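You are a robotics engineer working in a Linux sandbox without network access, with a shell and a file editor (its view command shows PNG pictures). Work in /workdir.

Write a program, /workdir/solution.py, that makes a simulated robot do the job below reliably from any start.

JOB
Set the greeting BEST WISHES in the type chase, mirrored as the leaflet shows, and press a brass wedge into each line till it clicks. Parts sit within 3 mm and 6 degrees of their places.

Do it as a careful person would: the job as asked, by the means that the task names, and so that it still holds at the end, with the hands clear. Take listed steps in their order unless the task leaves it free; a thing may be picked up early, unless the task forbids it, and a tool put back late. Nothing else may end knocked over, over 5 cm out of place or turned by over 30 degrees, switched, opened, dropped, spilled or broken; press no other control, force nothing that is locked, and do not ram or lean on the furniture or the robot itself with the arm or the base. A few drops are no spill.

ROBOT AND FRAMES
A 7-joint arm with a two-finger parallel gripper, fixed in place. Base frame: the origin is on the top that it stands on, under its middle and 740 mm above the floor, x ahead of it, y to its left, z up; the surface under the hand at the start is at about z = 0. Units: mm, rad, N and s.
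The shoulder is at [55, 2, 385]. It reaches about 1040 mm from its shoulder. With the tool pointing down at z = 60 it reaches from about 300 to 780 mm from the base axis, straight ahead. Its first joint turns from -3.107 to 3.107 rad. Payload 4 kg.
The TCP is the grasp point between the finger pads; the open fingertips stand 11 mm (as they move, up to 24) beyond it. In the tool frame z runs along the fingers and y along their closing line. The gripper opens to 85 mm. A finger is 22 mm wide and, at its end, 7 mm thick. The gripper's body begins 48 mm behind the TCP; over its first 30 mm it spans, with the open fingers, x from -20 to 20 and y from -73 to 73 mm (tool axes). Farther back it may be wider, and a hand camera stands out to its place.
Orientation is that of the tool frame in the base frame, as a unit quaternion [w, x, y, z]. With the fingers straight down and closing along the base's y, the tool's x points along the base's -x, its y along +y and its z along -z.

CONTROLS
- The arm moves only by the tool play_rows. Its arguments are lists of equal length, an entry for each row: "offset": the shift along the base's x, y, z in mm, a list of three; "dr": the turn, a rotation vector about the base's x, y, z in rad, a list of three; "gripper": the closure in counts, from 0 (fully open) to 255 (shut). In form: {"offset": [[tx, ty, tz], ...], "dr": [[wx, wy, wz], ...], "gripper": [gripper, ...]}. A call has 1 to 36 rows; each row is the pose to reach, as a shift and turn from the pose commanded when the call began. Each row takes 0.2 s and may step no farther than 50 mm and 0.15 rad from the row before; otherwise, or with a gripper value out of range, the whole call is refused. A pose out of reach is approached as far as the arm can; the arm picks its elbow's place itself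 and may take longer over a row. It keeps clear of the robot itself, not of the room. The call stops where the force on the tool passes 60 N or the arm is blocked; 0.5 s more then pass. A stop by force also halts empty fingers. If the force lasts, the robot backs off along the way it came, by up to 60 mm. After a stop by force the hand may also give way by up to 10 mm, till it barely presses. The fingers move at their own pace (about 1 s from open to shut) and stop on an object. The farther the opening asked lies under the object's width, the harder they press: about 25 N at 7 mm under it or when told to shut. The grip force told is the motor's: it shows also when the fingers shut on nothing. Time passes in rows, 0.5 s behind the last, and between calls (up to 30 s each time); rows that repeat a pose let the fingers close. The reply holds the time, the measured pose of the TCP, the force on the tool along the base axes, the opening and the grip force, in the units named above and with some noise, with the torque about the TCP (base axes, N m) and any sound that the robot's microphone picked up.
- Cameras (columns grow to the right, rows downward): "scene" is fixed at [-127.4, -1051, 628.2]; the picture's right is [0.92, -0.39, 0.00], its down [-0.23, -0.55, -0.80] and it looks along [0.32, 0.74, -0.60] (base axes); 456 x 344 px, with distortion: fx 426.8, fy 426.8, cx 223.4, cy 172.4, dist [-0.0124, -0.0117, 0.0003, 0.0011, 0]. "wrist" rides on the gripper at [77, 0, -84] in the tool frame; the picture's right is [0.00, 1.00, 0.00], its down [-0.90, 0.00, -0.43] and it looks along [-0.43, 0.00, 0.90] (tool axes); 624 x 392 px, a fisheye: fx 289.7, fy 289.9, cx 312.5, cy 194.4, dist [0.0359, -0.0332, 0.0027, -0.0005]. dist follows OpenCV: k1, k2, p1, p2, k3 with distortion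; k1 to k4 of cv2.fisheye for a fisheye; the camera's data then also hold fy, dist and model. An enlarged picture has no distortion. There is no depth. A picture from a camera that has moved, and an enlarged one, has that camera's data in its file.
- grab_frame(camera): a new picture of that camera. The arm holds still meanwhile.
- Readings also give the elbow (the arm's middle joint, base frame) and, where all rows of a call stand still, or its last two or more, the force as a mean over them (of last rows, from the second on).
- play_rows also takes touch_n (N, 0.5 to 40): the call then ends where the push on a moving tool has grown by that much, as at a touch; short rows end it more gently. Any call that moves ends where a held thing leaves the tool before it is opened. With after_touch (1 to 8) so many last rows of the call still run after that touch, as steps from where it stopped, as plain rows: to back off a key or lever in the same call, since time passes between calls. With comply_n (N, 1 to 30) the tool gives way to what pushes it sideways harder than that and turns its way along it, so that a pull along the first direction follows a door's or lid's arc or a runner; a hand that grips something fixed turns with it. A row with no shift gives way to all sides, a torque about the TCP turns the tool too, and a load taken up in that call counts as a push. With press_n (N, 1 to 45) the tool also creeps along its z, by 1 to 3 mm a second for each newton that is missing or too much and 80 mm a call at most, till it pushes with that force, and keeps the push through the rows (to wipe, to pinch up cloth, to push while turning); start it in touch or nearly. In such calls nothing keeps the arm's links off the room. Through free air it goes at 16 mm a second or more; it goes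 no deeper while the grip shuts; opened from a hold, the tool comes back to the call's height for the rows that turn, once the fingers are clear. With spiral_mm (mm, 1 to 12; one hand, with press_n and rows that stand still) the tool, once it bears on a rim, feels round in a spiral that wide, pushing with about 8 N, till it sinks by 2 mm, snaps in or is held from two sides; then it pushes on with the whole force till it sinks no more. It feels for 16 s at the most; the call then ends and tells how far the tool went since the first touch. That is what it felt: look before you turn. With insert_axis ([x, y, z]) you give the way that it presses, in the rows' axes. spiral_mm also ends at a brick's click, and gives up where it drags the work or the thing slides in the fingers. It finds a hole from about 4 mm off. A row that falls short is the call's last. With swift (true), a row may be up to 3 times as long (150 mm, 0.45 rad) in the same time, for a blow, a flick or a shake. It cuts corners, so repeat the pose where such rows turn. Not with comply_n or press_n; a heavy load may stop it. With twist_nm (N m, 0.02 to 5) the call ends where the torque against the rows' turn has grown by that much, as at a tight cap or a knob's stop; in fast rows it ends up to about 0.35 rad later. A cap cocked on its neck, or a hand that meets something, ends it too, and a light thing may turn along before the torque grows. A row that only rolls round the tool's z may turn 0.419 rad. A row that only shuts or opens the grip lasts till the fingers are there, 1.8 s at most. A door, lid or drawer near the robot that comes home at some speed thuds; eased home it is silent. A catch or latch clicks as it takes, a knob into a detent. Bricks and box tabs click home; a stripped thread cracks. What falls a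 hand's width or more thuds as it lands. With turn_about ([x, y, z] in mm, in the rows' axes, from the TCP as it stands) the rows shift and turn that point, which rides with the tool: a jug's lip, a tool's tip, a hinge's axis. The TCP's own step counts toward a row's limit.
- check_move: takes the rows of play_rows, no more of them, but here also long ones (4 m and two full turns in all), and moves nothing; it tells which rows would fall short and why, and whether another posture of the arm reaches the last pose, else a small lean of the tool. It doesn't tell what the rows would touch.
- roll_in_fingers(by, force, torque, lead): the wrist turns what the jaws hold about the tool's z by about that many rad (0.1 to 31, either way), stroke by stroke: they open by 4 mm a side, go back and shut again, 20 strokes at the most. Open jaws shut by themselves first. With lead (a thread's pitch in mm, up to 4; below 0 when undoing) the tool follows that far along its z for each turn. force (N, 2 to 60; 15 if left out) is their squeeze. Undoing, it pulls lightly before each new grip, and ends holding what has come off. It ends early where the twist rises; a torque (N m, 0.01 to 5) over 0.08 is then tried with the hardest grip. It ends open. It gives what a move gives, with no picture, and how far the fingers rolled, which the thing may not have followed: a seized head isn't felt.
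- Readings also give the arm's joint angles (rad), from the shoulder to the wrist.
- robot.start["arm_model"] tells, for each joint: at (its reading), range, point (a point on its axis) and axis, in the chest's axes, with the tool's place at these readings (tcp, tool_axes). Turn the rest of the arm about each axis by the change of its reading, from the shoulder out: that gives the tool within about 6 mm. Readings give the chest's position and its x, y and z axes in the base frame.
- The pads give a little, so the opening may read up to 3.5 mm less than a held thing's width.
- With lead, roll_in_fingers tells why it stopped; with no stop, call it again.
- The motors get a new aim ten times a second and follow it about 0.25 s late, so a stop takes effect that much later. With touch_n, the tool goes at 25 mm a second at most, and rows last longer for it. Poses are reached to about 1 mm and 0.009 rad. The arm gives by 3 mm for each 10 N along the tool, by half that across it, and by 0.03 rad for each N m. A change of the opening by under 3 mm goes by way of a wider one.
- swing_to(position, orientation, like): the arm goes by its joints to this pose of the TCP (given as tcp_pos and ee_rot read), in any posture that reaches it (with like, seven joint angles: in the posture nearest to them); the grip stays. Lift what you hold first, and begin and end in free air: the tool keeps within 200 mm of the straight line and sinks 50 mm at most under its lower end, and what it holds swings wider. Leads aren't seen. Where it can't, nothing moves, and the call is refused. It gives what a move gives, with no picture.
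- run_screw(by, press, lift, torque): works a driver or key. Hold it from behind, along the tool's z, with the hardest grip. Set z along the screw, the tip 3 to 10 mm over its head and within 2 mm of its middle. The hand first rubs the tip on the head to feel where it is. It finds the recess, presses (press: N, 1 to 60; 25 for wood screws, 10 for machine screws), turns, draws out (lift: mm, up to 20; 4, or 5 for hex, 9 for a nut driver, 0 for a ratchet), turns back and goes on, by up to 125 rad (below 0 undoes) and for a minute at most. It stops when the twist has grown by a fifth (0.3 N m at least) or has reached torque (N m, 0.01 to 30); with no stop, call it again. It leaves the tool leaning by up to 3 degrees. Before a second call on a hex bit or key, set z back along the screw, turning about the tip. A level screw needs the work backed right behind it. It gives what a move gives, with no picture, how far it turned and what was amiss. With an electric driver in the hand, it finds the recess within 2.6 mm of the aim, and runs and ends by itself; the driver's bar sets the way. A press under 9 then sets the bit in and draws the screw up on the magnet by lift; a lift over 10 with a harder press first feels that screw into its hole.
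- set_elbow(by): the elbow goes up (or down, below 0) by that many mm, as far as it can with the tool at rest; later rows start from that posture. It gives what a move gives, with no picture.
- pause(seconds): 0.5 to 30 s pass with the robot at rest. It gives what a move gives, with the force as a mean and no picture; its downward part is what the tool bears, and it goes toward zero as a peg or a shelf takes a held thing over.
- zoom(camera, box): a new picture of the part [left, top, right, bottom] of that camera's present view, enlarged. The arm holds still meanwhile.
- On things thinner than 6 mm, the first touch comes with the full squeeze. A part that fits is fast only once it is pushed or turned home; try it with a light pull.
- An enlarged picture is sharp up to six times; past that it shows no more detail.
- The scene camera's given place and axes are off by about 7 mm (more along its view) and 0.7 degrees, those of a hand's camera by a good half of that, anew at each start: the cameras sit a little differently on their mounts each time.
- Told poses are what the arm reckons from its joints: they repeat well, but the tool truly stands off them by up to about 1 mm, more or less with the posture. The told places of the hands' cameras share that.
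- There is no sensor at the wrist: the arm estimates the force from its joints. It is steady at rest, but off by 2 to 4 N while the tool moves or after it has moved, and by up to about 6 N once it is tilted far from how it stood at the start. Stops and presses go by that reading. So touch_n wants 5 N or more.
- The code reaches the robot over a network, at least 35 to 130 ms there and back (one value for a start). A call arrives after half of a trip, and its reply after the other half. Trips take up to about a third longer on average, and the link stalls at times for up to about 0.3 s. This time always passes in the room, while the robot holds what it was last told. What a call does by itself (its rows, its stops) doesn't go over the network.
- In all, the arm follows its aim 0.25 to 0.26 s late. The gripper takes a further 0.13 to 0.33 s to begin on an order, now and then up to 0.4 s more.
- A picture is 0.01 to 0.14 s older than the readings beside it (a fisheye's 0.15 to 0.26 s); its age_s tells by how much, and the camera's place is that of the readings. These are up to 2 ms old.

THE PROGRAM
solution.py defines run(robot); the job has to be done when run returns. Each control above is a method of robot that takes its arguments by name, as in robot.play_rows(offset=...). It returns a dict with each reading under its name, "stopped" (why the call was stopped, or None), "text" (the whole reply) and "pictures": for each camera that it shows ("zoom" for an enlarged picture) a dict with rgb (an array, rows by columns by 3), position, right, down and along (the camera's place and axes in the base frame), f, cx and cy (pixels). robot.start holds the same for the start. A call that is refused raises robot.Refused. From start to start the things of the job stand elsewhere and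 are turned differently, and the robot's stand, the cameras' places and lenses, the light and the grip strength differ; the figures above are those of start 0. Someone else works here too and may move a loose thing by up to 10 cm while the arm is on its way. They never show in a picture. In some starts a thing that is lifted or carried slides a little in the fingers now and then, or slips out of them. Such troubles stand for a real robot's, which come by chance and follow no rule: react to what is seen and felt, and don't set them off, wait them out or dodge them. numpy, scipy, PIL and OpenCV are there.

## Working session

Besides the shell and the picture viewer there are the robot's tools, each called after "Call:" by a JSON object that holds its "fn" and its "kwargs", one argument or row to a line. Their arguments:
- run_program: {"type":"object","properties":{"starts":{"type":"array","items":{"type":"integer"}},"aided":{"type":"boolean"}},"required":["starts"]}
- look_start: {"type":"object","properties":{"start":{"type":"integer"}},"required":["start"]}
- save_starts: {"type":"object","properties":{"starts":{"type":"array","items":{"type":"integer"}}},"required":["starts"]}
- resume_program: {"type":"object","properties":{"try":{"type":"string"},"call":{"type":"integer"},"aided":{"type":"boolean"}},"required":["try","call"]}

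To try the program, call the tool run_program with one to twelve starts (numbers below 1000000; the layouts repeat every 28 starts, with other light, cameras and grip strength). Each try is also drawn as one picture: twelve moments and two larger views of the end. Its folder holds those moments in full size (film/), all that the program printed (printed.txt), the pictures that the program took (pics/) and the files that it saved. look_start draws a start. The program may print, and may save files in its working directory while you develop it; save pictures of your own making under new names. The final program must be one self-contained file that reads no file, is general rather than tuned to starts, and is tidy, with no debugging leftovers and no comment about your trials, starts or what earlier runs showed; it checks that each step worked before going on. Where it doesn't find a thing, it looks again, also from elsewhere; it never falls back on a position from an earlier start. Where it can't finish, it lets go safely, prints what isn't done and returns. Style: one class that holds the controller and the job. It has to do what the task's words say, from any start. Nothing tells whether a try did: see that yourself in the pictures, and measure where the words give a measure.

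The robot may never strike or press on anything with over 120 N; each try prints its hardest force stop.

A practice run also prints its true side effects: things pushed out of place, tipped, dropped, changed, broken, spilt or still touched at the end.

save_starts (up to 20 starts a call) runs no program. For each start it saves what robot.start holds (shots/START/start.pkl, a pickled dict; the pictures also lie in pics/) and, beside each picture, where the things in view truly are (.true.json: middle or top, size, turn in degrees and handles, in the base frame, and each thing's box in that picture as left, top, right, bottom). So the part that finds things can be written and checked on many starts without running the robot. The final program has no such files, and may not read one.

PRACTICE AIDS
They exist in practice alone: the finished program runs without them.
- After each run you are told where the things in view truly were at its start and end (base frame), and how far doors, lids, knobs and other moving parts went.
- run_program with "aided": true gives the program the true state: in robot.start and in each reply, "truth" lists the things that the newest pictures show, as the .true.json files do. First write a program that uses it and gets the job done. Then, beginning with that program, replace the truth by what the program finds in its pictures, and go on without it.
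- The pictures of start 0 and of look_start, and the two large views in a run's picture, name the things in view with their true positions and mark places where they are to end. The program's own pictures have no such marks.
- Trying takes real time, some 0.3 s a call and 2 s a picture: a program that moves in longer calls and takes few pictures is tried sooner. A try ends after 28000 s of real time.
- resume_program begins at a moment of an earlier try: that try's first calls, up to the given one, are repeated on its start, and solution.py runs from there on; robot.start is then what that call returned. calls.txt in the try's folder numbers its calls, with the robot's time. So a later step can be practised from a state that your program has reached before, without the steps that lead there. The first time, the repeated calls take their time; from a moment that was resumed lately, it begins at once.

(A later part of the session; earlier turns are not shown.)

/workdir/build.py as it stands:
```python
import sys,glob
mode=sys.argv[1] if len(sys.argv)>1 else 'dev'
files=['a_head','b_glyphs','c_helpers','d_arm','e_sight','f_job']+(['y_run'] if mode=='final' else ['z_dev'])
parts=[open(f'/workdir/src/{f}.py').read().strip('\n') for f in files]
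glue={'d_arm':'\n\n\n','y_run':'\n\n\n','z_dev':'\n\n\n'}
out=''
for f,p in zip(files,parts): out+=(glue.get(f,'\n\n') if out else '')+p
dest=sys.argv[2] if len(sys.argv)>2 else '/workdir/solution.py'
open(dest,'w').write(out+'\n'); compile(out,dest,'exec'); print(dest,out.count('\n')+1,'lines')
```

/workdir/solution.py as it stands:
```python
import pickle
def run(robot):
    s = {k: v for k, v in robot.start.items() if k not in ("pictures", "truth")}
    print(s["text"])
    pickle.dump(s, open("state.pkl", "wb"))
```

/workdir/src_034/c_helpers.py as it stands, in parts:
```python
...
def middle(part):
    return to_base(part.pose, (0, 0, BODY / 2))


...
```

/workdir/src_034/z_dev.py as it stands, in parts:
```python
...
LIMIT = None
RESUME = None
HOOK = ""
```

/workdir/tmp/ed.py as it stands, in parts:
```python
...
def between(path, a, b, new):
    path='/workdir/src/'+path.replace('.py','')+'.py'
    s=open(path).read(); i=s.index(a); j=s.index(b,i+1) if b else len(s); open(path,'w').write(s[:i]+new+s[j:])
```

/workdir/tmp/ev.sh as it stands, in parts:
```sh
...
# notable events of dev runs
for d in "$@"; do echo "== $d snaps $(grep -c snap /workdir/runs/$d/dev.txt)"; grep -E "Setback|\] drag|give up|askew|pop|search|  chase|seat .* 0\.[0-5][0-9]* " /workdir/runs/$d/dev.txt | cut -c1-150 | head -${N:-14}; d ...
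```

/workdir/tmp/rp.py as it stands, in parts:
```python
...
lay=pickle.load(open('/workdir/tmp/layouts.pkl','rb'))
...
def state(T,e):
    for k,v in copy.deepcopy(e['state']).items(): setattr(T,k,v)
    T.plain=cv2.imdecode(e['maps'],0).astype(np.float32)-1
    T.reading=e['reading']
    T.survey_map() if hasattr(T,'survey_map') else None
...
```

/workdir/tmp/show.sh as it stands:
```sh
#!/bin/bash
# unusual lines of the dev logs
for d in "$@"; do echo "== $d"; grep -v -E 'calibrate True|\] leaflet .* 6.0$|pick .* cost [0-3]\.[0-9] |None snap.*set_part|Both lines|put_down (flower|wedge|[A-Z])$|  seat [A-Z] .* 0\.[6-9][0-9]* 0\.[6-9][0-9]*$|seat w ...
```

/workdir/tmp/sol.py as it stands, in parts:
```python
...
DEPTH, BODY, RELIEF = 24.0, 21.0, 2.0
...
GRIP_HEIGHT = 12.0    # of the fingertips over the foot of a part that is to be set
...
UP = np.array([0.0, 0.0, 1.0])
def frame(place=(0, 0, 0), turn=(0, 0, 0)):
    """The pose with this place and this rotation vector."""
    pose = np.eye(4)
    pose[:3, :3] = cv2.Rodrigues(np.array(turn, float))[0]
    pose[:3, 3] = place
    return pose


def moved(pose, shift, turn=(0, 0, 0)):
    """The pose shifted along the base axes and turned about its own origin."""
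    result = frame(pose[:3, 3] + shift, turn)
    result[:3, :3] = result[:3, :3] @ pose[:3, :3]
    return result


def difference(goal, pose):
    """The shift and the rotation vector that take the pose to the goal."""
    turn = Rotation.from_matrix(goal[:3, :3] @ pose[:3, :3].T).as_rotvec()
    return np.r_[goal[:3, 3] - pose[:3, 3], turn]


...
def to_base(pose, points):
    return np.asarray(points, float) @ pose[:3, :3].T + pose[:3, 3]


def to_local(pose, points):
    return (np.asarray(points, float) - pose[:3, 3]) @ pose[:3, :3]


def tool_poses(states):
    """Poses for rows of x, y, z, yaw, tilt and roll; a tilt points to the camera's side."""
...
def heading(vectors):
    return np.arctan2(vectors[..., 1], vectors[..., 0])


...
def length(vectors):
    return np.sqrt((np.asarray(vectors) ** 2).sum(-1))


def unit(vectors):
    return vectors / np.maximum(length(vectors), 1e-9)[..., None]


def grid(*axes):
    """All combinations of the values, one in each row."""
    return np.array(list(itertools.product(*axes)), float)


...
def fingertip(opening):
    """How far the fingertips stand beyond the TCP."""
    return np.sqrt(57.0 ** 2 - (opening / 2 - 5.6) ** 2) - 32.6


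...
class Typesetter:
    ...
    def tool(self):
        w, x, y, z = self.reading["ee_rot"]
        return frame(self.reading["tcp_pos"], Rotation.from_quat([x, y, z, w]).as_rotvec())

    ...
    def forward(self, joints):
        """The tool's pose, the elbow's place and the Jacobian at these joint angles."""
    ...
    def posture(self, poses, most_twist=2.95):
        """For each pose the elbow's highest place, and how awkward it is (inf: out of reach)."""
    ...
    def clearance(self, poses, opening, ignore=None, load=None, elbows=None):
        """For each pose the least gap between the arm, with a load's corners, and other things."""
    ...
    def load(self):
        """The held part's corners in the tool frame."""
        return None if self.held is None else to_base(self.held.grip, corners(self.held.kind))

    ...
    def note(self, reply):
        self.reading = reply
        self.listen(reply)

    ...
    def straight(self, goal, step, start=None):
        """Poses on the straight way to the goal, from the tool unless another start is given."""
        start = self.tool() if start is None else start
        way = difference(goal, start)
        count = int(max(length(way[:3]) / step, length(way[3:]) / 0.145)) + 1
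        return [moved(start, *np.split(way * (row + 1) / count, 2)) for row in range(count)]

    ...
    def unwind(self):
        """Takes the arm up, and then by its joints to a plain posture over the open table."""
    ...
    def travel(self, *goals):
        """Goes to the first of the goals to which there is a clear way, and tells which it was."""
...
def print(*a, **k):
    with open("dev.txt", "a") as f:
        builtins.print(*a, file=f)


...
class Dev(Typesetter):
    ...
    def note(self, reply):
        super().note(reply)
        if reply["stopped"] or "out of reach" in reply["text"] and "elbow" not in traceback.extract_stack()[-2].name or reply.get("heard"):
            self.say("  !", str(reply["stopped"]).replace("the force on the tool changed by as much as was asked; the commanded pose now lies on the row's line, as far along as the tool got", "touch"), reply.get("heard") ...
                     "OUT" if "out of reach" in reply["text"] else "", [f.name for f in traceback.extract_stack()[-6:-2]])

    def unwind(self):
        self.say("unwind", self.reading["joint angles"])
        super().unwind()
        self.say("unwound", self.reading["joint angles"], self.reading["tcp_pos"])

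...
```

Call:
{"fn": "resume_program", "kwargs": {
  "try": "034_start207",
  "call": 379
}}

```text
start 207: the program ran to its end; ended at 462 s after 0 calls; force stops 0; side effects: gt sort13 is still touched; picture: runs/037_start207/film.png
truly, at the start (base frame, mm): type chase middle [227.0, -466.0, 10.0], turned -82.0 degrees; flower block middle [225.0, -177.0, 16.0], turned 29.0 degrees; letter b block middle [109.0, -752.0, 16.0], turned 31.0 degrees; letter e block middle [78.0, -440.0, 12.0], turned 129.0 degrees; letter s block middle [241.0, -663.0, 16.0], turned 138.0 degrees; letter t block middle [345.0, -187.0, 12.0], turned -140.0 degrees; flower block middle [124.0, -479.0, 12.0], turned -50.0 degrees; letter w block middle [225.0, -312.0, 16.0], turned 117.0 degrees; letter i block middle [26.0, -674.0, 16.0], turned 13.0 degrees; letter s block middle [-5.0, -478.0, 12.0], turned 18.0 degrees; letter h block middle [251.0, -92.0, 12.0], turned 141.0 degrees; letter e block middle [432.0, -717.0, 12.0], turned 43.0 degrees; letter s block middle [121.0, -431.0, 12.0], turned 17.0 degrees; brass wedge middle [142.0, -242.0, 15.0], turned -118.0 degrees; brass wedge middle [-37.0, -424.0, 11.0], turned 153.0 degrees; letter r block middle [99.0, -666.0, 16.0], turned -78.0 degrees
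truly, at the end (base frame, mm): type chase middle [227.0, -466.0, 10.0], turned -82.0 degrees; flower block middle [244.0, -425.0, 22.0], turned 97.0 degrees; letter b block middle [254.0, -498.0, 22.0], turned -82.0 degrees; letter e block middle [251.0, -480.0, 22.0], turned -82.0 degrees; letter s block middle [241.0, -663.0, 16.0], turned 138.0 degrees; letter t block middle [247.0, -445.0, 22.0], turned -82.0 degrees; flower block middle [256.0, -517.0, 22.0], turned -82.0 degrees; letter w block middle [212.0, -519.0, 22.0], turned -82.0 degrees; letter i block middle [209.0, -498.0, 22.0], turned 98.0 degrees; letter s block middle [207.0, -484.0, 22.0], turned -82.0 degrees; letter h block middle [380.0, -121.0, 57.0], turned 179.0 degrees; letter e block middle [432.0, -717.0, 12.0], turned 43.0 degrees; letter s block middle [250.0, -463.0, 22.0], turned -82.0 degrees; brass wedge middle [142.0, -242.0, 15.0], turned -118.0 degrees; brass wedge middle [242.0, -407.0, 21.0], turned 98.0 degrees; cream type tray middle [178.0, -240.0, 6.0], turned -90.0 degrees
time: 462.5
tcp_pos: [380.8, -121.0, 80.6]
ee_rot: [0.002, 0.003, 1.0, 0.0]
ft_force: [0.0, 0.7, -0.5]
wrist_torque: [-0.13, -0.06, -0.03]
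grip_width: 23.9
grasp_force: 22.2
joint angles: [-0.134, 0.745, 0.314, 2.224, 2.306, -0.288, 1.178]
elbow: [342.8, -43.9, 693.1]
out of reach, approached as far as the arm can: row 1
chest position: [-0.1, -0.0, 384.6]
chest axes: [[1.0, 0.0, 0.0], [0.0, 1.0, 0.0], [0.0, 0.0, 1.0]]
```

Call:
{"fn": "resume_program", "kwargs": {
  "try": "034_start207",
  "call": 388
}}

```text
start 207: the program ran to its end; ended at 474 s after 0 calls; force stops 0; side effects: gt sort13 is still touched; picture: runs/038_start207/film.png
truly, at the start (base frame, mm): type chase middle [227.0, -466.0, 10.0], turned -82.0 degrees; flower block middle [225.0, -177.0, 16.0], turned 29.0 degrees; letter b block middle [109.0, -752.0, 16.0], turned 31.0 degrees; letter e block middle [78.0, -440.0, 12.0], turned 129.0 degrees; letter s block middle [241.0, -663.0, 16.0], turned 138.0 degrees; letter t block middle [345.0, -187.0, 12.0], turned -140.0 degrees; flower block middle [124.0, -479.0, 12.0], turned -50.0 degrees; letter w block middle [225.0, -312.0, 16.0], turned 117.0 degrees; letter i block middle [26.0, -674.0, 16.0], turned 13.0 degrees; letter s block middle [-5.0, -478.0, 12.0], turned 18.0 degrees; letter h block middle [251.0, -92.0, 12.0], turned 141.0 degrees; letter e block middle [432.0, -717.0, 12.0], turned 43.0 degrees; letter s block middle [121.0, -431.0, 12.0], turned 17.0 degrees; brass wedge middle [142.0, -242.0, 15.0], turned -118.0 degrees; brass wedge middle [-37.0, -424.0, 11.0], turned 153.0 degrees; letter r block middle [99.0, -666.0, 16.0], turned -78.0 degrees
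truly, at the end (base frame, mm): type chase middle [227.0, -466.0, 10.0], turned -82.0 degrees; flower block middle [244.0, -425.0, 22.0], turned 97.0 degrees; letter b block middle [254.0, -498.0, 22.0], turned -82.0 degrees; letter e block middle [251.0, -480.0, 22.0], turned -82.0 degrees; letter s block middle [241.0, -663.0, 16.0], turned 138.0 degrees; letter t block middle [247.0, -445.0, 22.0], turned -82.0 degrees; flower block middle [256.0, -517.0, 22.0], turned -82.0 degrees; letter w block middle [212.0, -519.0, 22.0], turned -82.0 degrees; letter i block middle [209.0, -498.0, 22.0], turned 98.0 degrees; letter s block middle [207.0, -484.0, 22.0], turned -82.0 degrees; letter h block middle [455.0, -149.0, 377.0], turned 180.0 degrees; letter e block middle [432.0, -717.0, 12.0], turned 43.0 degrees; letter s block middle [250.0, -463.0, 22.0], turned -82.0 degrees; brass wedge middle [142.0, -242.0, 15.0], turned -118.0 degrees; brass wedge middle [242.0, -407.0, 21.0], turned 98.0 degrees; greeting leaflet middle [434.0, -454.0, 133.0], turned -93.0 degrees
time: 473.6
tcp_pos: [456.1, -149.3, 400.0]
ee_rot: [0.001, 0.003, 1.0, 0.0]
ft_force: [-0.9, 0.0, -0.5]
wrist_torque: [0.07, -0.16, -0.06]
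grip_width: 23.9
grasp_force: 22.2
joint angles: [0.236, 0.344, 0.838, 1.56, 2.88, -1.351, 0.625]
elbow: [203.8, 27.1, 779.1]
joints allow a turn about the tool's z of: [4.363, -2.618]
chest position: [-0.1, -0.0, 384.6]
chest axes: [[1.0, 0.0, 0.0], [0.0, 1.0, 0.0], [0.0, 0.0, 1.0]]
```

```bash
cd /workdir && python3 build.py dev >/dev/null && cat tmp/sol.py | head -20; cat > tmp/uw.py <<'F'
from rp import *
T,L=load('035_start207'); state(T,L[153])
s=pickle.load(open('/workdir/runs/038_start207/state.pkl','rb'))
T.reading=s
T.held=Record(kind='H',grip=np.linalg.inv(tool_poses([0,0,GRIP_HEIGHT+fingertip(DEPTH),0,0,0])[0]),width=24)
print(P_(T.leaflet),T.leaflet_margin, T.joint_range)
opening,load_=T.opening(),T.load()
bearing = heading(to_base(T.leaflet, (0, -330, 0)) - T.shoulder); print(bearing)
start=np.array(s['joint angles'])
print(P_(T.forward(start)[0]), P_(T.tool()))
print(T.joint_axes.round(2))
for turn, lean, fold in grid((0, -0.5, 0.5, -1, 1), (0.3, -0.1), (1.6, 2.0)):
    end = np.array([bearing + turn, lean, 0, fold, 0, np.pi - lean - fold, 0])
    way = np.linspace(start, end, 3 * int(abs(end - start).max() / 0.25) + 4)
    poses, elbows, _ = map(np.array, zip(*map(T.forward, way)))
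    c=T.clearance(poses, opening, None, load_, elbows)
    k=c.argmin()
    print(turn,lean,fold,round(c.min()),k,len(c),R_(poses[k,:3,3],0),R_(to_local(T.leaflet,poses[k,:3,3]),0), 'end',R_(poses[-1,:3,3],0))
F
cd tmp && python3 uw.py
```

```text
"""Sets BEST WISHES in the type chase and locks each line with a brass wedge.

Lengths are in mm and angles in rad; poses are 4 x 4 matrices in the base frame.
A part's frame lies in the middle of its foot, with x along the line and z up through its face.
The chase's frame is turned like a set part's: its lines begin at +x, the red arrows lie at -x.
The leaflet's frame lies in the middle of its foot edge, with y pointing back to the wall.
"""
import contextlib
import itertools
from types import SimpleNamespace as Record

import cv2
import numpy as np
from scipy.spatial.transform import Rotation

# The job, in the leaflet's order: where each line lies in the chase, and what goes into it.
LINES = ((22.4, ("flower", "B", "E", "S", "T", "flower", "wedge")),
         (-22.4, ("W", "I", "S", "H", "E", "S", "wedge")))

# The parts. A and R are spare letters.
[336.7, -448.2, -0.0] yaw -93.2 tilt 0.0 6.0 [[-3.05433  3.05433]
 [-2.19911  2.19911]
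 [-3.05433  3.05433]
 [ 0.03491  2.53073]
 [-3.05433  3.05433]
 [-2.04204  2.04204]
 [-3.05433  3.05433]]
-1.6928527480708324
[456.3, -148.8, 400.4] yaw 179.7 tilt 179.8 [456.1, -149.3, 400.0] yaw 179.7 tilt 179.9
[[ 0.    0.    1.  ]
 [ 1.   -0.08  0.  ]
 [ 0.04  0.55 -0.84]
 [ 0.99 -0.13 -0.04]
 [ 0.14  0.89  0.43]
 [ 0.99 -0.15  0.  ]
 [ 0.    0.    1.  ]]
0.0 0.3 1.6 -132 9 37 [616.0, -337.0, 497.0] [-127.0, 273.0, 497.0] end [10.0, -419.0, 376.0]
0.0 0.3 2.0 -102 10 37 [588.0, -322.0, 452.0] [-140.0, 244.0, 452.0] end [18.0, -356.0, 268.0]
0.0 -0.1 1.6 -121 8 37 [606.0, -326.0, 544.0] [-137.0, 262.0, 544.0] end [28.0, -270.0, 516.0]
0.0 -0.1 2.0 -96 9 37 [581.0, -319.0, 509.0] [-142.0, 237.0, 509.0] end [30.0, -254.0, 392.0]
-0.5 0.3 1.6 -92 8 37 [576.0, -363.0, 480.0] [-99.0, 234.0, 480.0] end [-185.0, -344.0, 376.0]
-0.5 0.3 2.0 -63 8 37 [551.0, -320.0, 432.0] [-140.0, 207.0, 432.0] end [-148.0, -292.0, 268.0]
-0.5 -0.1 1.6 -87 7 37 [572.0, -344.0, 517.0] [-117.0, 229.0, 517.0] end [-97.0, -221.0, 516.0]
-0.5 -0.1 2.0 -63 7 37 [550.0, -309.0, 472.0] [-151.0, 206.0, 472.0] end [-88.0, -208.0, 392.0]
0.5 0.3 1.6 -177 11 37 [662.0, -320.0, 532.0] [-146.0, 318.0, 532.0] end [217.0, -392.0, 376.0]
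0.5 0.3 2.0 -145 12 37 [632.0, -295.0, 470.0] [-169.0, 286.0, 470.0] end [194.0, -333.0, 268.0]
0.5 -0.1 1.6 -157 10 37 [641.0, -320.0, 598.0] [-145.0, 297.0, 598.0] end [161.0, -252.0, 516.0]
0.5 -0.1 2.0 -132 10 37 [619.0, -277.0, 527.0] [-187.0, 272.0, 527.0] end [155.0, -237.0, 392.0]
-1.0 0.3 1.6 -57 7 37 [542.0, -373.0, 463.0] [-87.0, 201.0, 463.0] end [-320.0, -184.0, 376.0]
-1.0 0.3 2.0 -31 7 37 [520.0, -334.0, 423.0] [-124.0, 176.0, 423.0] end [-263.0, -157.0, 268.0]
-1.0 -0.1 1.6 -58 6 37 [544.0, -347.0, 491.0] [-113.0, 201.0, 491.0] end [-184.0, -119.0, 516.0]
-1.0 -0.1 2.0 -34 6 37 [524.0, -315.0, 455.0] [-143.0, 179.0, 455.0] end [-170.0, -112.0, 392.0]
1.0 0.3 1.6 -224 13 37 [711.0, -268.0, 562.0] [-201.0, 364.0, 562.0] end [385.0, -268.0, 376.0]
1.0 0.3 2.0 -189 14 37 [679.0, -235.0, 483.0] [-233.0, 330.0, 483.0] end [337.0, -228.0, 268.0]
1.0 -0.1 1.6 -193 11 37 [681.0, -259.0, 624.0] [-209.0, 333.0, 624.0] end [270.0, -172.0, 516.0]
1.0 -0.1 2.0 -168 12 37 [657.0, -235.0, 560.0] [-230.0, 308.0, 560.0] end [257.0, -162.0, 392.0]
```

```bash
cd /workdir && cat tmp/ed.py; cat > tmp/uw2.py <<'F'
"""unwinding from many sampled postures, all layouts"""
from rp import *
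from multiprocessing import Pool
T,L=load('035_start207'); state(T,L[153])
def leaflet(s):
    t=[t for t in lay[s][2] if 'leaflet' in t['name']][0]
    yaw=np.radians(t['yaw']); c=np.array(t['centre'],float)
    return frame(c*(1,1,0),yaw*UP)@frame((0,-97.5,0))
def ik(q,goal,n=40):
    for _ in range(n):
        p,e,J=T.forward(q); err=difference(goal,p)
        W=np.r_[1,1,1,300,300,300]
        dq=np.linalg.pinv(J*W[:,None])@(err*W); q=q+dq*min(1,0.3/max(abs(dq).max(),1e-9))
        q=np.clip(q,T.joint_range[:,0],T.joint_range[:,1])
        if length(err*W)<0.5: return q,True
    return q,False
def setq(q):
    p,e,_=T.forward(q); x,y,z,w=Rotation.from_matrix(p[:3,:3]).as_quat()
    T.reading={'joint angles':list(q),'tcp_pos':p[:3,3],'ee_rot':[w,x,y,z],'elbow':e,'grip_width':T.w,'stopped':None,'text':''}
def play(poses,touch=None):
    q=np.array(T.reading['joint angles'])
    for p in poses:
        q2,ok=ik(q,p,8)
        if not ok: break
        q=q2
    setq(q); return True
def swing(way): T.swung=len(way); setq(way[-1])
T.play=play; T.swing=swing
def one(s):
    rng=np.random.default_rng(s); T.leaflet=leaflet(s%28); T.chase=None; T.parts=[]; out=[]
    for sl in T.slots: sl.seat=None
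    T.ground[:]=4
    while len(out)<int(sys.argv[1]):
        T.w=rng.choice([24,85,40]); T.held=None
        if T.w==24: T.held=Record(kind='H',grip=np.linalg.inv(tool_poses([0,0,GRIP_HEIGHT+fingertip(DEPTH),0,0,0])[0]),width=24)
        place=to_base(T.leaflet,(rng.uniform(-430,430),rng.uniform(-450,140),80))
        goal=tool_poses([*place,rng.uniform(-np.pi,np.pi),rng.choice([0,0,rng.uniform(-.6,.9)]),0])
        if np.isinf(T.posture(goal)[1][0]) or T.clearance(goal,T.w,load=T.load())[0]<4: continue
        flip=rng.random()<0.7
        q=np.array([heading(place-T.shoulder)+rng.normal(0,.3),.7,rng.normal(0,.6),1.8,rng.choice([-2.4,2.4]) if flip else 0,-.7 if flip else .7,rng.uniform(-2,2)])
        q,ok=ik(q,goal[0])
        if not ok: continue
        if T.clearance(goal,T.w,None,T.load(),T.forward(q)[1][None])[0]<4 or abs(q[2])>1.3: continue
        setq(q); T.swung=0; t=time.time(); T.unwind()
        out.append((s,T.swung,flip,time.time()-t,R_(q,2),R_(to_local(T.leaflet,place),0),R_(T.reading['tcp_pos'],0)))
    return out
if __name__=='__main__':
    print(P_(leaflet(207%28)),P_(T.leaflet))
    with Pool(8) as p: R=sum(p.map(one,range(28)),[])
    bad=[r for r in R if not r[1]]
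    print(len(R),'failed',len(bad),'of flipped',sum(r[2] for r in R),'swings mean/max',np.mean([r[1] for r in R]),max(r[1] for r in R),'time mean/max',np.mean([r[3] for r in R]),max(r[3] for r in R))
    for r in bad[:12]: print(r)
F
python3 build.py dev tmp/sol.py; cd tmp; nproc; OMP_NUM_THREADS=1 OPENBLAS_NUM_THREADS=1 python3 uw2.py 20
```

```text
def sub(path, old, new, count=1):
    path='/workdir/src/'+path.replace('.py','')+'.py'
    s=open(path).read(); assert old in s, (path, old); open(path,'w').write(s.replace(old,new,count))
def between(path, a, b, new):
    path='/workdir/src/'+path.replace('.py','')+'.py'
    s=open(path).read(); i=s.index(a); j=s.index(b,i+1) if b else len(s); open(path,'w').write(s[:i]+new+s[j:])
tmp/sol.py 2191 lines
2
[337.6, -448.9, 0.0] yaw -93.0 tilt 0.0 [336.7, -448.2, -0.0] yaw -93.2 tilt 0.0multiprocessing.pool.RemoteTraceback: 
"""
Traceback (most recent call last):
  File "/workdir/tmp/uw2.py", line 30, in one
    rng=np.random.default_rng(s); T.leaflet=leaflet(s%28); T.chase=None; T.parts=[]; out=[]
                                            ~~~~~~~^^^^^^
  File "/workdir/tmp/uw2.py", line 6, in leaflet
    t=[t for t in lay[s][2] if 'leaflet' in t['name']][0]
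      ~~~~~~~~~~~~~~~~~~~~~~~~~~~~~~~~~~~~~~~~~~~~~~~~^^^
IndexError: list index out of range
"""

The above exception was the direct cause of the following exception:

Traceback (most recent call last):
  File "/workdir/tmp/uw2.py", line 49, in <module>
    with Pool(8) as p: R=sum(p.map(one,range(28)),[])
                             ~~~~~^^^^^^^^^^^^^^^
IndexError: list index out of range
```

```bash
cd /workdir/tmp && python3 - <<'F'
import pickle,glob,os
from rp import *
out={}
for d in sorted(glob.glob('/workdir/runs/*')):
    s=int(d.split('start')[1])%28
    if not os.path.exists(d+'/dev.txt'): continue
    for l in open(d+'/dev.txt'):
        if '] leaflet' in l and l.strip().endswith('6.0'):
            a=l.split('->')[1]; p=eval(a[:a.index(']')+1]); yaw=float(a.split('yaw')[1].split()[0])
            out[s]=frame(p,np.radians(yaw)*UP)
print(sorted(out)); pickle.dump(out,open('leaflets.pkl','wb'))
F
python3 - <<'F'
s=open('/workdir/tmp/uw2.py').read()
i=s.index('def leaflet'); j=s.index('def ik')
s=s[:i]+"LF=pickle.load(open('/workdir/tmp/leaflets.pkl','rb'))\ndef leaflet(s): return LF[s]\n"+s[j:]
s=s.replace('Pool(8)','Pool(2)')
open('/workdir/tmp/uw2.py','w').write(s)
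F
OMP_NUM_THREADS=1 OPENBLAS_NUM_THREADS=1 python3 uw2.py 20
```

```text
[0, 1, 2, 3, 4, 5, 6, 7, 8, 9, 10, 11, 12, 13, 14, 15, 16, 17, 18, 19, 20, 21, 22, 23, 24, 25, 26, 27]
[336.7, -448.2, -0.0] yaw -93.2 tilt 0.0 [336.7, -448.2, -0.0] yaw -93.2 tilt 0.0
560 failed 25 of flipped 379 swings mean/max 9.301785714285714 13 time mean/max 0.057156165157045635 1.0961315631866455
(0, 0, False, 0.5362539291381836, [-0.92, 1.3, -0.65, 1.41, 0.14, 1.28, 2.38], [-311.0, -35.0, 80.0], [459.0, -94.0, 400.0])
(2, 0, True, 0.5663588047027588, [0.23, 0.78, -0.04, 2.01, -3.05, -0.35, 0.28], [-413.0, 41.0, 80.0], [467.0, 111.0, 176.0])
(2, 0, True, 0.5969820022583008, [-1.3, 1.25, -1.09, 2.34, -1.95, -0.75, 1.14], [-264.0, -126.0, 80.0], [476.0, -64.0, 400.0])
(2, 0, True, 0.5308191776275635, [-0.31, 0.88, -0.56, 1.98, -2.24, -0.55, 1.69], [-337.0, 63.0, 80.0], [467.0, 30.0, 400.0])
(6, 0, False, 0.687018632888794, [0.69, 0.73, -0.08, 2.24, 0.29, 0.18, 2.16], [-386.0, 52.0, 80.0], [346.0, 268.0, 400.0])
(6, 0, True, 0.8676483631134033, [1.28, 0.81, 0.48, 2.35, 2.76, -0.2, -1.68], [-357.0, -18.0, 80.0], [351.0, 211.0, 250.0])
(6, 0, True, 0.9536185264587402, [0.25, 0.91, 0.39, 1.86, 2.65, -0.9, -2.92], [-185.0, -41.0, 80.0], [444.0, 29.0, 201.0])
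(7, 0, True, 0.48439884185791016, [0.12, 0.84, 0.4, 1.92, 2.42, -0.6, -0.47], [-425.0, 35.0, 80.0], [505.0, -37.0, 400.0])
(9, 0, True, 0.535224437713623, [1.01, 0.79, 0.3, 2.01, 2.6, -0.41, -1.3], [-319.0, -18.0, 80.0], [369.0, 319.0, 400.0])
(10, 0, True, 0.5319263935089111, [1.8, 0.79, 0.04, 1.98, 3.05, -0.41, -0.12], [-392.0, -81.0, 80.0], [-27.0, 411.0, 176.0])
(11, 0, True, 0.6136813163757324, [-0.35, 0.77, -0.04, 2.03, -3.05, -0.34, -0.58], [-329.0, 82.0, 80.0], [457.0, -131.0, 176.0])
(11, 0, True, 0.8978004455566406, [-0.38, 0.77, -0.35, 2.24, -2.15, -0.29, -0.09], [-412.0, 28.0, 80.0], [447.0, -46.0, 400.0])
```

```bash
cd /workdir && python3 - <<'F'
import sys; sys.path.insert(0,'tmp')
from ed import *
between('d_arm','    def swing(self, way):','    def travel(','''    def swing(self, way):
        """Takes the arm through these postures by its joints."""
        for joints in way:
            pose = self.forward(joints)[0]
            x, y, z, w = Rotation.from_matrix(pose[:3, :3]).as_quat().tolist()
            with contextlib.suppress(self.robot.Refused):
                self.note(self.robot.swing_to(position=pose[:3, 3].tolist(),
                                              orientation=[w, x, y, z], like=joints.tolist()))

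    def joint_ways(self):
        """Ways to a plain posture over the open table, on which some of the joints go first."""
        start = np.array(self.reading["joint angles"])
        bearing = heading(to_base(self.leaflet, (0, -330, 0)) - self.shoulder)
        for first in (np.s_[:], np.s_[:4], np.s_[:1], np.s_[1:4]):
            for turn, lean, fold in grid((0, -0.5, 0.5, -1, 1), (0.3, -0.1), (1.6, 2.0)):
                end = np.array([bearing + turn, lean, 0, fold, 0, np.pi - lean - fold, 0])
                stop = start.copy()
                stop[first] = end[first]
                yield np.vstack([np.linspace(a, b, 3 * int(np.ceil(4 * abs(b - a).max())) + 1)[1:]
                                 for a, b in ((start, stop), (stop, end))])

    def unwind(self):
        """Takes the arm up, and then by its joints to a plain posture over the open table."""
        opening, load = self.opening(), self.load()
        for height in (200, 300, 400):
            inward = unit((self.shoulder - self.tool()[:3, 3]) * (1, 1, 0))
            inward *= 0.5 * (length(self.tool()[:2, 3] - self.shoulder[:2]) - 450)
            rise = max(0, height - self.tool()[2, 3]) * UP
            least = min(10.0, self.clearance(self.tool()[None], opening, load=load)[0] - 1)
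            aside = -60 * self.leaflet[:3, 1]
            for shift in (inward, 0, aside):
                way = self.straight(moved(self.tool(), rise + shift), 30)
                if self.clearance(np.array(way), opening, load=load).min() > least:
                    self.play(way)
                    break
            for way in self.joint_ways():
                poses, elbows, _ = map(np.array, zip(*map(self.forward, way)))
                if self.clearance(poses, opening, None, load, elbows).min() > 35:
                    return self.swing(way[2::3])

''')
F
python3 build.py dev tmp/sol.py; cd tmp; OMP_NUM_THREADS=1 OPENBLAS_NUM_THREADS=1 python3 uw2.py 40
```

```text
tmp/sol.py 2200 lines
[336.7, -448.2, -0.0] yaw -93.2 tilt 0.0 [336.7, -448.2, -0.0] yaw -93.2 tilt 0.0
1120 failed 10 of flipped 790 swings mean/max 10.133928571428571 23 time mean/max 0.05571395201342447 3.055596113204956
(2, 0, True, 2.7282516956329346, [0.23, 0.78, -0.04, 2.01, -3.05, -0.35, 0.28], [-413.0, 41.0, 80.0], [467.0, 111.0, 176.0])
(2, 0, True, 2.446885347366333, [-0.31, 0.88, -0.56, 1.98, -2.24, -0.55, 1.69], [-337.0, 63.0, 80.0], [467.0, 30.0, 400.0])
(6, 0, True, 3.055596113204956, [1.28, 0.81, 0.48, 2.35, 2.76, -0.2, -1.68], [-357.0, -18.0, 80.0], [351.0, 211.0, 250.0])
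(6, 0, True, 2.8004212379455566, [0.56, 0.74, 0.03, 2.16, 3.05, -0.24, -1.16], [-309.0, 62.0, 80.0], [368.0, 185.0, 152.0])
(6, 0, True, 2.525247097015381, [0.6, 0.74, -0.03, 2.17, -3.05, -0.24, 0.81], [-337.0, 67.0, 80.0], [381.0, 229.0, 176.0])
(11, 0, True, 2.643791437149048, [-0.35, 0.77, -0.04, 2.03, -3.05, -0.34, -0.58], [-329.0, 82.0, 80.0], [457.0, -131.0, 176.0])
(17, 0, True, 2.923462152481079, [-0.12, 1.12, 0.33, 1.77, 0.44, 0.94, -2.64], [-212.0, -94.0, 80.0], [287.0, -273.0, 400.0])
(17, 0, False, 2.845146656036377, [0.3, 0.9, 0.77, 2.08, -1.11, 0.65, 0.57], [-393.0, 68.0, 80.0], [440.0, -85.0, 400.0])
(23, 0, True, 2.5048437118530273, [0.31, 1.17, -0.06, 2.48, -0.68, -1.31, -0.35], [-276.0, 46.0, 80.0], [493.0, -32.0, 128.0])
(24, 0, True, 2.9116694927215576, [0.61, 0.74, -0.06, 2.21, 2.9, -0.1, 0.82], [-376.0, 122.0, 80.0], [343.0, 245.0, 375.0])
```

```bash
cd /workdir && python3 - <<'F'
import sys; sys.path.insert(0,'tmp')
from ed import *
between('d_arm','    def unwind(self):','    def travel(','''    def unwind(self):
        """Takes the arm up, and then by its joints to a plain posture over the open table."""
        opening, load = self.opening(), self.load()
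        for height in (200, 300, 400):
            inward = unit((self.shoulder - self.tool()[:3, 3]) * (1, 1, 0))
            inward *= 0.5 * (length(self.tool()[:2, 3] - self.shoulder[:2]) - 450)
            rise = max(0, height - self.tool()[2, 3]) * UP
            least = min(10.0, self.clearance(self.tool()[None], opening, load=load)[0] - 1)
            ways = [self.straight(moved(self.tool(), rise + shift), 30)
                    for shift in (inward, 0, -60 * self.leaflet[:3, 1])]
            rooms = [self.clearance(np.array(way), opening, load=load) for way in ways]
            rooms = [min(room[-1], 50) if room.min() > least else -np.inf for room in rooms]
            if np.isfinite(max(rooms)):
                self.play(ways[np.argmax(rooms)])
            for way in self.joint_ways():
                poses, elbows, _ = map(np.array, zip(*map(self.forward, way)))
                room = self.clearance(poses, opening, None, load, elbows)
                if np.all(room > np.minimum(15 + 4 * np.arange(len(way)), 35)):
                    return self.swing(way[2::3])

''')
F
python3 build.py dev tmp/sol.py; cd tmp; OMP_NUM_THREADS=1 OPENBLAS_NUM_THREADS=1 python3 uw2.py 60
```

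```text
tmp/sol.py 2201 lines
[336.7, -448.2, -0.0] yaw -93.2 tilt 0.0 [336.7, -448.2, -0.0] yaw -93.2 tilt 0.0
1680 failed 2 of flipped 1179 swings mean/max 10.182738095238095 23 time mean/max 0.03546600497904278 3.687592029571533
(2, 0, True, 3.687592029571533, [0.23, 0.78, -0.04, 2.01, -3.05, -0.35, 0.28], [-413.0, 41.0, 80.0], [449.0, 106.0, 170.0])
(23, 0, True, 2.29732608795166, [0.31, 1.17, -0.06, 2.48, -0.68, -1.31, -0.35], [-276.0, 46.0, 80.0], [493.0, -32.0, 128.0])
```

```bash
cd /workdir && python3 - <<'F'
import sys; sys.path.insert(0,'tmp')
from rp import *
T,L=load('035_start207')
for i in range(152,162): print(i,L[i]['by'],L[i]['state']['held'] and L[i]['state']['held'].kind,[ (p.kind,R_(middle(p),0)) for p in L[i]['state']['parts']] if i==155 else '')
F
python3 build.py dev >/dev/null
sed -i 's/^RESUME = None/RESUME = ("035_start207", 155)/' solution.py
cat >> solution.py <<'F'
HOOK = """
g = np.linalg.inv(t.tool()) @ frame((380.3, -121, 45.5), np.radians(179.5) * UP)
t.held = Record(kind="H", width=23.9, grip=g, aim=None, trusted=True)
t.grip = 3 * (85 - 16)
"""
F
```

```text
152 ['attempt', 'step', 'fetch', 'fetch', 'confirm'] None 
153 ['step', 'put_down', 'put_down', 'see_hold', 'see_hold'] H 
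154 ['work', 'attempt', 'step', 'put_down', 'put_down'] H 
155 ['step', 'put_down', 'put_down', 'see_hold', 'see_hold'] H [('E', [431.0, -717.0, 10.0]), (None, [176.0, -1199.0, 10.0]), ('A', [148.0, -198.0, 14.0]), (None, [155.0, -1122.0, 10.0]), ('S', [241.0, -663.0, 14.0]), ('wedge', [141.0, -243.0, 14.0]), ('R', [100.0, -665.0, 14.0])]
156 ['attempt', 'step', 'fetch', 'fetch', 'confirm'] None 
157 ['attempt', 'step', 'set_part', 'see_hold', 'see_hold'] H 
158 ['run', 'work', 'attempt', 'step', 'set_part'] H 
159 ['run', 'work', 'attempt', 'step', 'set_part'] None 
160 ['attempt', 'step', 'fetch', 'fetch', 'confirm'] None 
161 ['work', 'attempt', 'step', 'scan', 'look'] None 
```

Call:
{"fn": "resume_program", "kwargs": {
  "try": "034_start207",
  "call": 379
}}

```text
start 207: the program ran to its end; ended at 751 s after 184 calls; force stops 0; side effects: none; picture: runs/039_start207/film.png
truly, at the start (base frame, mm): type chase middle [227.0, -466.0, 10.0], turned -82.0 degrees; flower block middle [225.0, -177.0, 16.0], turned 29.0 degrees; letter b block middle [109.0, -752.0, 16.0], turned 31.0 degrees; letter e block middle [78.0, -440.0, 12.0], turned 129.0 degrees; letter s block middle [241.0, -663.0, 16.0], turned 138.0 degrees; letter t block middle [345.0, -187.0, 12.0], turned -140.0 degrees; flower block middle [124.0, -479.0, 12.0], turned -50.0 degrees; letter w block middle [225.0, -312.0, 16.0], turned 117.0 degrees; letter i block middle [26.0, -674.0, 16.0], turned 13.0 degrees; letter s block middle [-5.0, -478.0, 12.0], turned 18.0 degrees; letter h block middle [251.0, -92.0, 12.0], turned 141.0 degrees; letter e block middle [432.0, -717.0, 12.0], turned 43.0 degrees; letter s block middle [121.0, -431.0, 12.0], turned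 17.0 degrees; brass wedge middle [142.0, -242.0, 15.0], turned -118.0 degrees; brass wedge middle [-37.0, -424.0, 11.0], turned 153.0 degrees; letter r block middle [99.0, -666.0, 16.0], turned -78.0 degrees
truly, at the end (base frame, mm): type chase middle [227.0, -466.0, 10.0], turned -82.0 degrees; flower block middle [244.0, -425.0, 22.0], turned 97.0 degrees; letter b block middle [254.0, -498.0, 22.0], turned -82.0 degrees; letter e block middle [251.0, -480.0, 22.0], turned -82.0 degrees; letter s block middle [200.0, -429.0, 22.0], turned -82.0 degrees; letter t block middle [247.0, -445.0, 22.0], turned -82.0 degrees; flower block middle [256.0, -517.0, 22.0], turned -82.0 degrees; letter w block middle [212.0, -519.0, 22.0], turned -82.0 degrees; letter i block middle [209.0, -498.0, 22.0], turned 98.0 degrees; letter s block middle [207.0, -484.0, 22.0], turned -82.0 degrees; letter h block middle [204.0, -465.0, 22.0], turned -82.0 degrees; letter e block middle [202.0, -446.0, 22.0], turned -82.0 degrees; letter s block middle [250.0, -463.0, 22.0], turned -82.0 degrees; brass wedge middle [197.0, -413.0, 21.0], turned 97.0 degrees; brass wedge middle [242.0, -407.0, 21.0], turned 98.0 degrees; greeting leaflet middle [434.0, -454.0, 133.0], turned -93.0 degrees
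END setbacks 1 open 0
```

View /workdir/runs/034_start203/film.png

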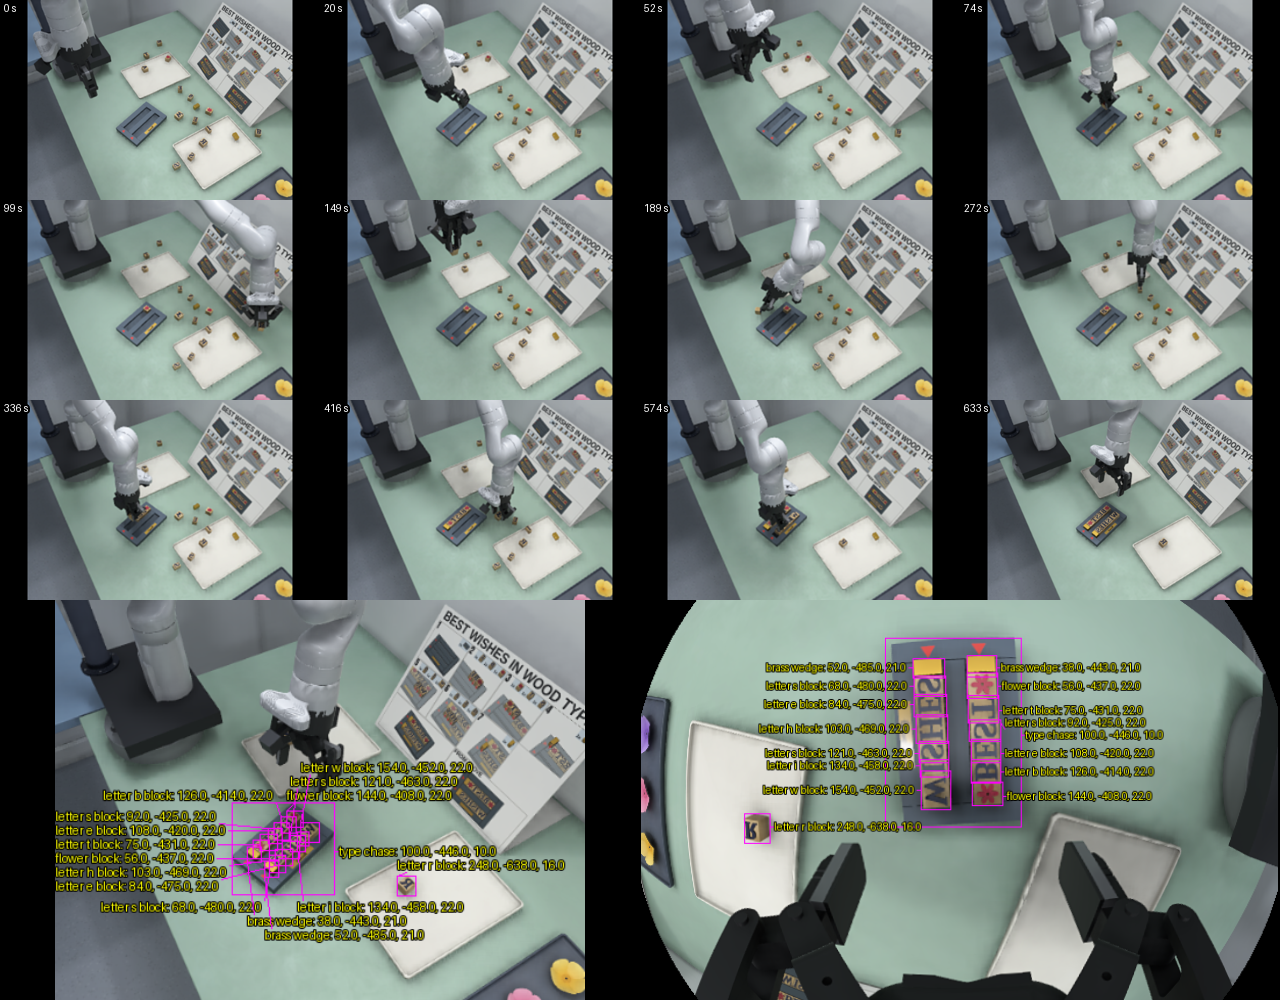

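```bash
cd /workdir && tmp/show.sh 039_start207; awk '$2>90 && $2<230' runs/034_start203/calls.txt | tr '\n' ';' | sed 's/ s play_rows/p/g; s/ s / /g'; echo; ls runs/034_start203/pics | head -400 | tr '\n' ' ' | cut -c1-1500; ls runs/034_start203/pics | wc -l
```

```text
== 039_start207
[462s #0] unwind [-0.134, 0.745, 0.314, 2.224, 2.306, -0.288, 1.178]
[494s #1]   hold True [0.8, 0.8, 2.5] [0.0, -0.1, -0.1] w 23.9
[535s #4] drag E [431.9, -717.0, -0.2] yaw 42.9 tilt 0.1 pull [-96.6, -25.9, 0.0] tool [-90.0, 10.0, 48.0]
[565s #11] drag E [416.7, -721.8, 8.7] yaw -151.7 tilt 90.2 pull [-96.6, -25.9, 0.0] tool [-80.0, 30.0, 48.0]
[570s #11]   ! stopped in row 12: touch None F [-0.9, 1.0, 1.0] at [410.5, -726.1, 38.0] w 0.0  [fetch, drag, drag, glide]
[593s #18] pick E [323.9, -750.3, 8.7] yaw 110.9 tilt 89.9 score 0.69 cost 14.5 open 53 tool [-175.0, -30.0, 10.0]
[601s #18]   ! stopped in row 3: the held thing left the tool; the commanded pose is now the measured one None F [-0.5, -0.2, -4.0] at [301.5, -747.0, 39.5] w 16.0  [pick_up, 
[601s #18]   askew: opening 30.8 -> 16.0
Setback: the E slipped out of the fingers
[616s #25] pick E [335.7, -758.0, 8.7] yaw -126.4 tilt 90.0 score 0.73 cost 8.5 open 47 tool [-15.0, 50.0, 0.0]
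[622s #26]   hold True [4.4, 0.2, 3.2] [0.3, 5.6, -0.4] w 24.5
[633s #28]   hold True [-0.1, 0.4, 1.6] [0.0, -3.8, 0.0] w 23.9
[751s #43] END setbacks 1 open 0 cpu 42
99 90.2p;100 90.3 zoom;101 94.0p;102 96.8p;103 98.2p;104 99.4p;105 99.5 zoom;106 104.1p;107 104.3 zoom;108 104.5 zoom;109 108.2p;110 109.1p;111 110.1p;112 110.2 zoom;113 114.6p;114 114.7 zoom;115 114.9 zoom;116 117.3p;117 118.9p;118 119.9p;119 120.0 zoom;120 123.6p;121 123.7 zoom;122 123.9 zoom;123 126.3p;124 127.8p;125 129.2p;126 129.3 zoom;127 134.1p;128 134.2 zoom;129 134.4 zoom;130 136.7p;131 138.4p;132 139.7p;133 141.3p;134 142.9 swing_to;135 144.4 swing_to;136 145.9 swing_to;137 147.4 swing_to;138 148.9 swing_to;139 149.0 zoom;140 153.2p;141 153.3 zoom;142 153.4 zoom;143 156.2p;144 158.0p;145 159.2p;146 160.4p;147 161.3p;148 163.4p;149 164.8 swing_to;150 166.1 swing_to;151 167.5 swing_to;152 169.2p;153 174.1p;154 174.2 zoom;155 176.2 set_elbow;156 179.4p;157 181.2p;158 181.3 zoom;159 181.7 zoom;160 181.9 zoom;161 182.1 zoom;162 183.8p;163 183.9 zoom;164 184.3 zoom;165 186.3p;166 189.3p;167 189.4 zoom;168 190.6p;169 193.4p;170 194.8p;171 196.0p;172 196.2 zoom;173 198.2 set_elbow;174 203.0p;175 203.1 zoom;176 203.2 zoom;177 204.1p;178 205.9p;179 207.3p;180 208.5p;181 209.8p;182 212.6 set_elbow;183 217.3p;184 217.4 zoom;185 219.1p;186 220.6 swing_to;187 222.1 swing_to;188 223.6 swing_to;189 225.1 swing_to;190 226.5 swing_to;191 228.0 swing_to;192 229.5 swing_to;
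000_scene.json 000_scene.png 000_wrist.json 000_wrist.png 002_scene.json 002_scene.png 004_zoom.json 004_zoom.png 007_zoom.json 007_zoom.png 009_zoom.json 009_zoom.png 012_zoom.json 012_zoom.png 016_zoom.json 016_zoom.png 020_zoom.json 020_zoom.png 022_zoom.json 022_zoom.png 023_zoom.json 023_zoom.png 024_zoom.json 024_zoom.png 025_zoom.json 025_zoom.png 026_zoom.json 026_zoom.png 027_zoom.json 027_zoom.png 028_zoom.json 028_zoom.png 030_zoom.json 030_zoom.png 031_zoom.json 031_zoom.png 032_zoom.json 032_zoom.png 033_zoom.json 033_zoom.png 035_zoom.json 035_zoom.png 036_zoom.json 036_zoom.png 037_zoom.json 037_zoom.png 038_zoom.json 038_zoom.png 039_zoom.json 039_zoom.png 040_zoom.json 040_zoom.png 042_zoom.json 042_zoom.png 043_zoom.json 043_zoom.png 044_zoom.json 044_zoom.png 045_zoom.json 045_zoom.png 046_zoom.json 046_zoom.png 047_zoom.json 047_zoom.png 049_zoom.json 049_zoom.png 050_zoom.json 050_zoom.png 051_zoom.json 051_zoom.png 052_zoom.json 052_zoom.png 054_zoom.json 054_zoom.png 055_zoom.json 055_zoom.png 056_zoom.json 056_zoom.png 057_zoom.json 057_zoom.png 058_zoom.json 058_zoom.png 059_zoom.json 059_zoom.png 060_zoom.json 060_zoom.png 061_zoom.json 061_zoom.png 062_zoom.json 062_zoom.png 064_zoom.json 064_zoom.png 065_zoom.json 065_zoom.png 066_zoom.json 066_zoom.png 068_zoom.json 068_zoom.png 069_zoom.json 069_zoom.png 070_zoom.json 070_zoom.png 071_zoom.json 071_zoom.png 072_zoom.json 072_zoom.png 073_zoom.json 073_zoom.png 074_zoom.json 074_zoom.png 076_zoom.
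326
```

```bash
cd /workdir/tmp && python3 - <<'F'
import cv2,numpy as np
ns=[100,105,107,108,112,114,115,119,121,122,126,128,129,139,141,142,154,160,164,167]
ims=[]
for n in ns:
    im=cv2.resize(cv2.imread(f'/workdir/runs/034_start203/pics/{n:03d}_zoom.png'),(300,300)); cv2.putText(im,str(n),(5,20),0,.7,(0,0,255),2); ims.append(im)
cv2.imwrite('a.png',np.vstack([np.hstack(ims[i:i+5]) for i in range(0,20,5)]))
F
```

```text
[ WARN:0@0.008] global loadsave.cpp:275 findDecoder imread_('/workdir/runs/034_start203/pics/100_zoom.png'): can't open/read file: check file path/integrity
Traceback (most recent call last):
  File "<stdin>", line 5, in <module>
cv2.error: OpenCV(4.12.0) /io/opencv/modules/imgproc/src/resize.cpp:4208: error: (-215:Assertion failed) !ssize.empty() in function 'resize'
```

View /workdir/tmp/a.png

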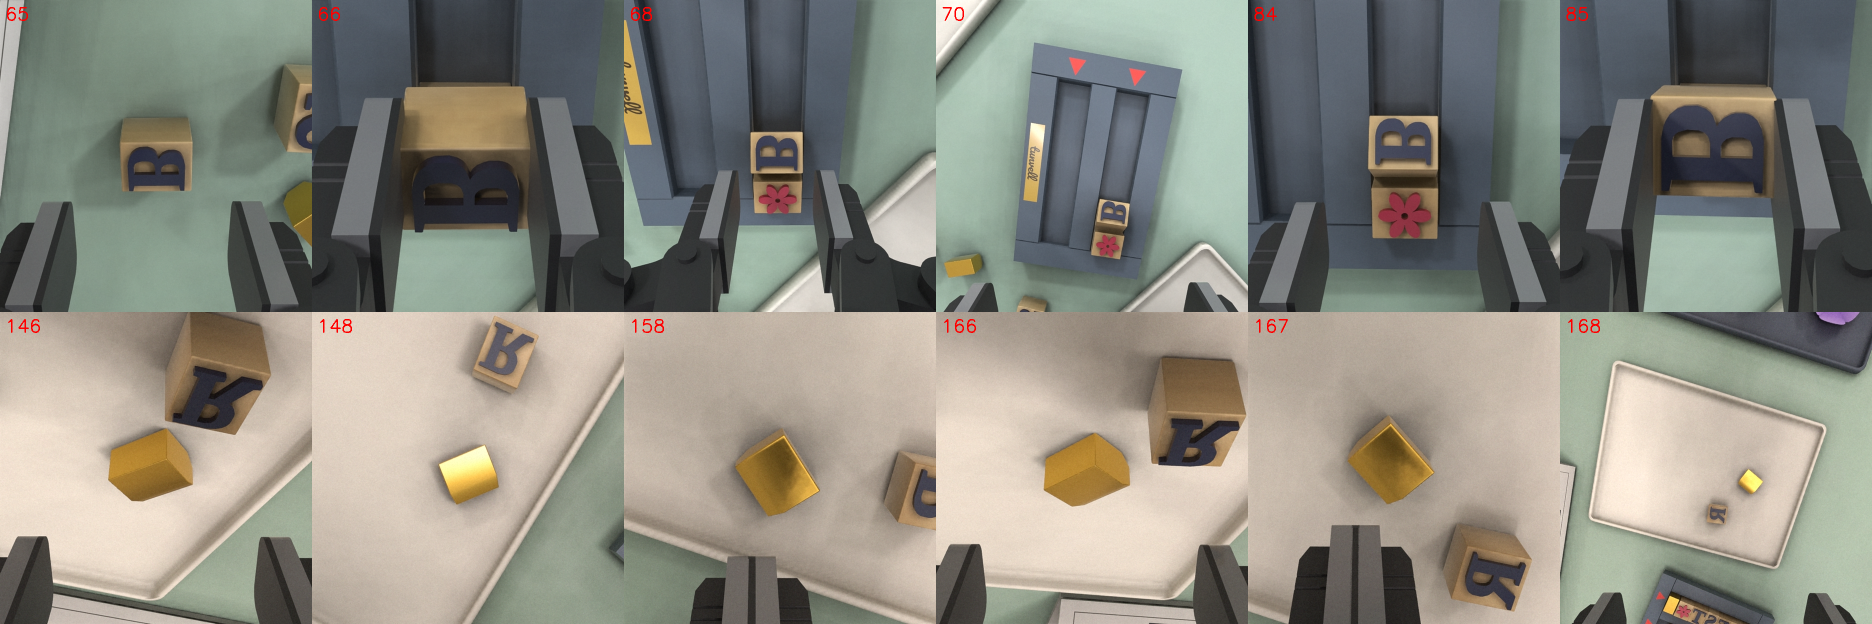

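```bash
cd /workdir/tmp && python3 - <<'F'
import cv2,numpy as np,glob
calls=[int(l.split()[0]) for l in open('/workdir/runs/034_start203/calls.txt') if 'zoom' in l]
files=sorted(glob.glob('/workdir/runs/034_start203/pics/*_zoom.png')); print(len(calls),len(files))
m=dict(zip(calls,files))
ns=[100,105,107,108,112,114,115,119,121,122,126,128,129,139,141,142,154,160,164,167]
ims=[]
for n in ns:
    im=cv2.resize(cv2.imread(m[n]),(300,300)); cv2.putText(im,str(n),(5,20),0,.7,(0,0,255),2); ims.append(im)
cv2.imwrite('a.png',np.vstack([np.hstack(ims[i:i+5]) for i in range(0,20,5)]))
print(m[105],m[108],m[115])
F
```

```text
160 160
/workdir/runs/034_start203/pics/122_zoom.png /workdir/runs/034_start203/pics/125_zoom.png /workdir/runs/034_start203/pics/134_zoom.png
```

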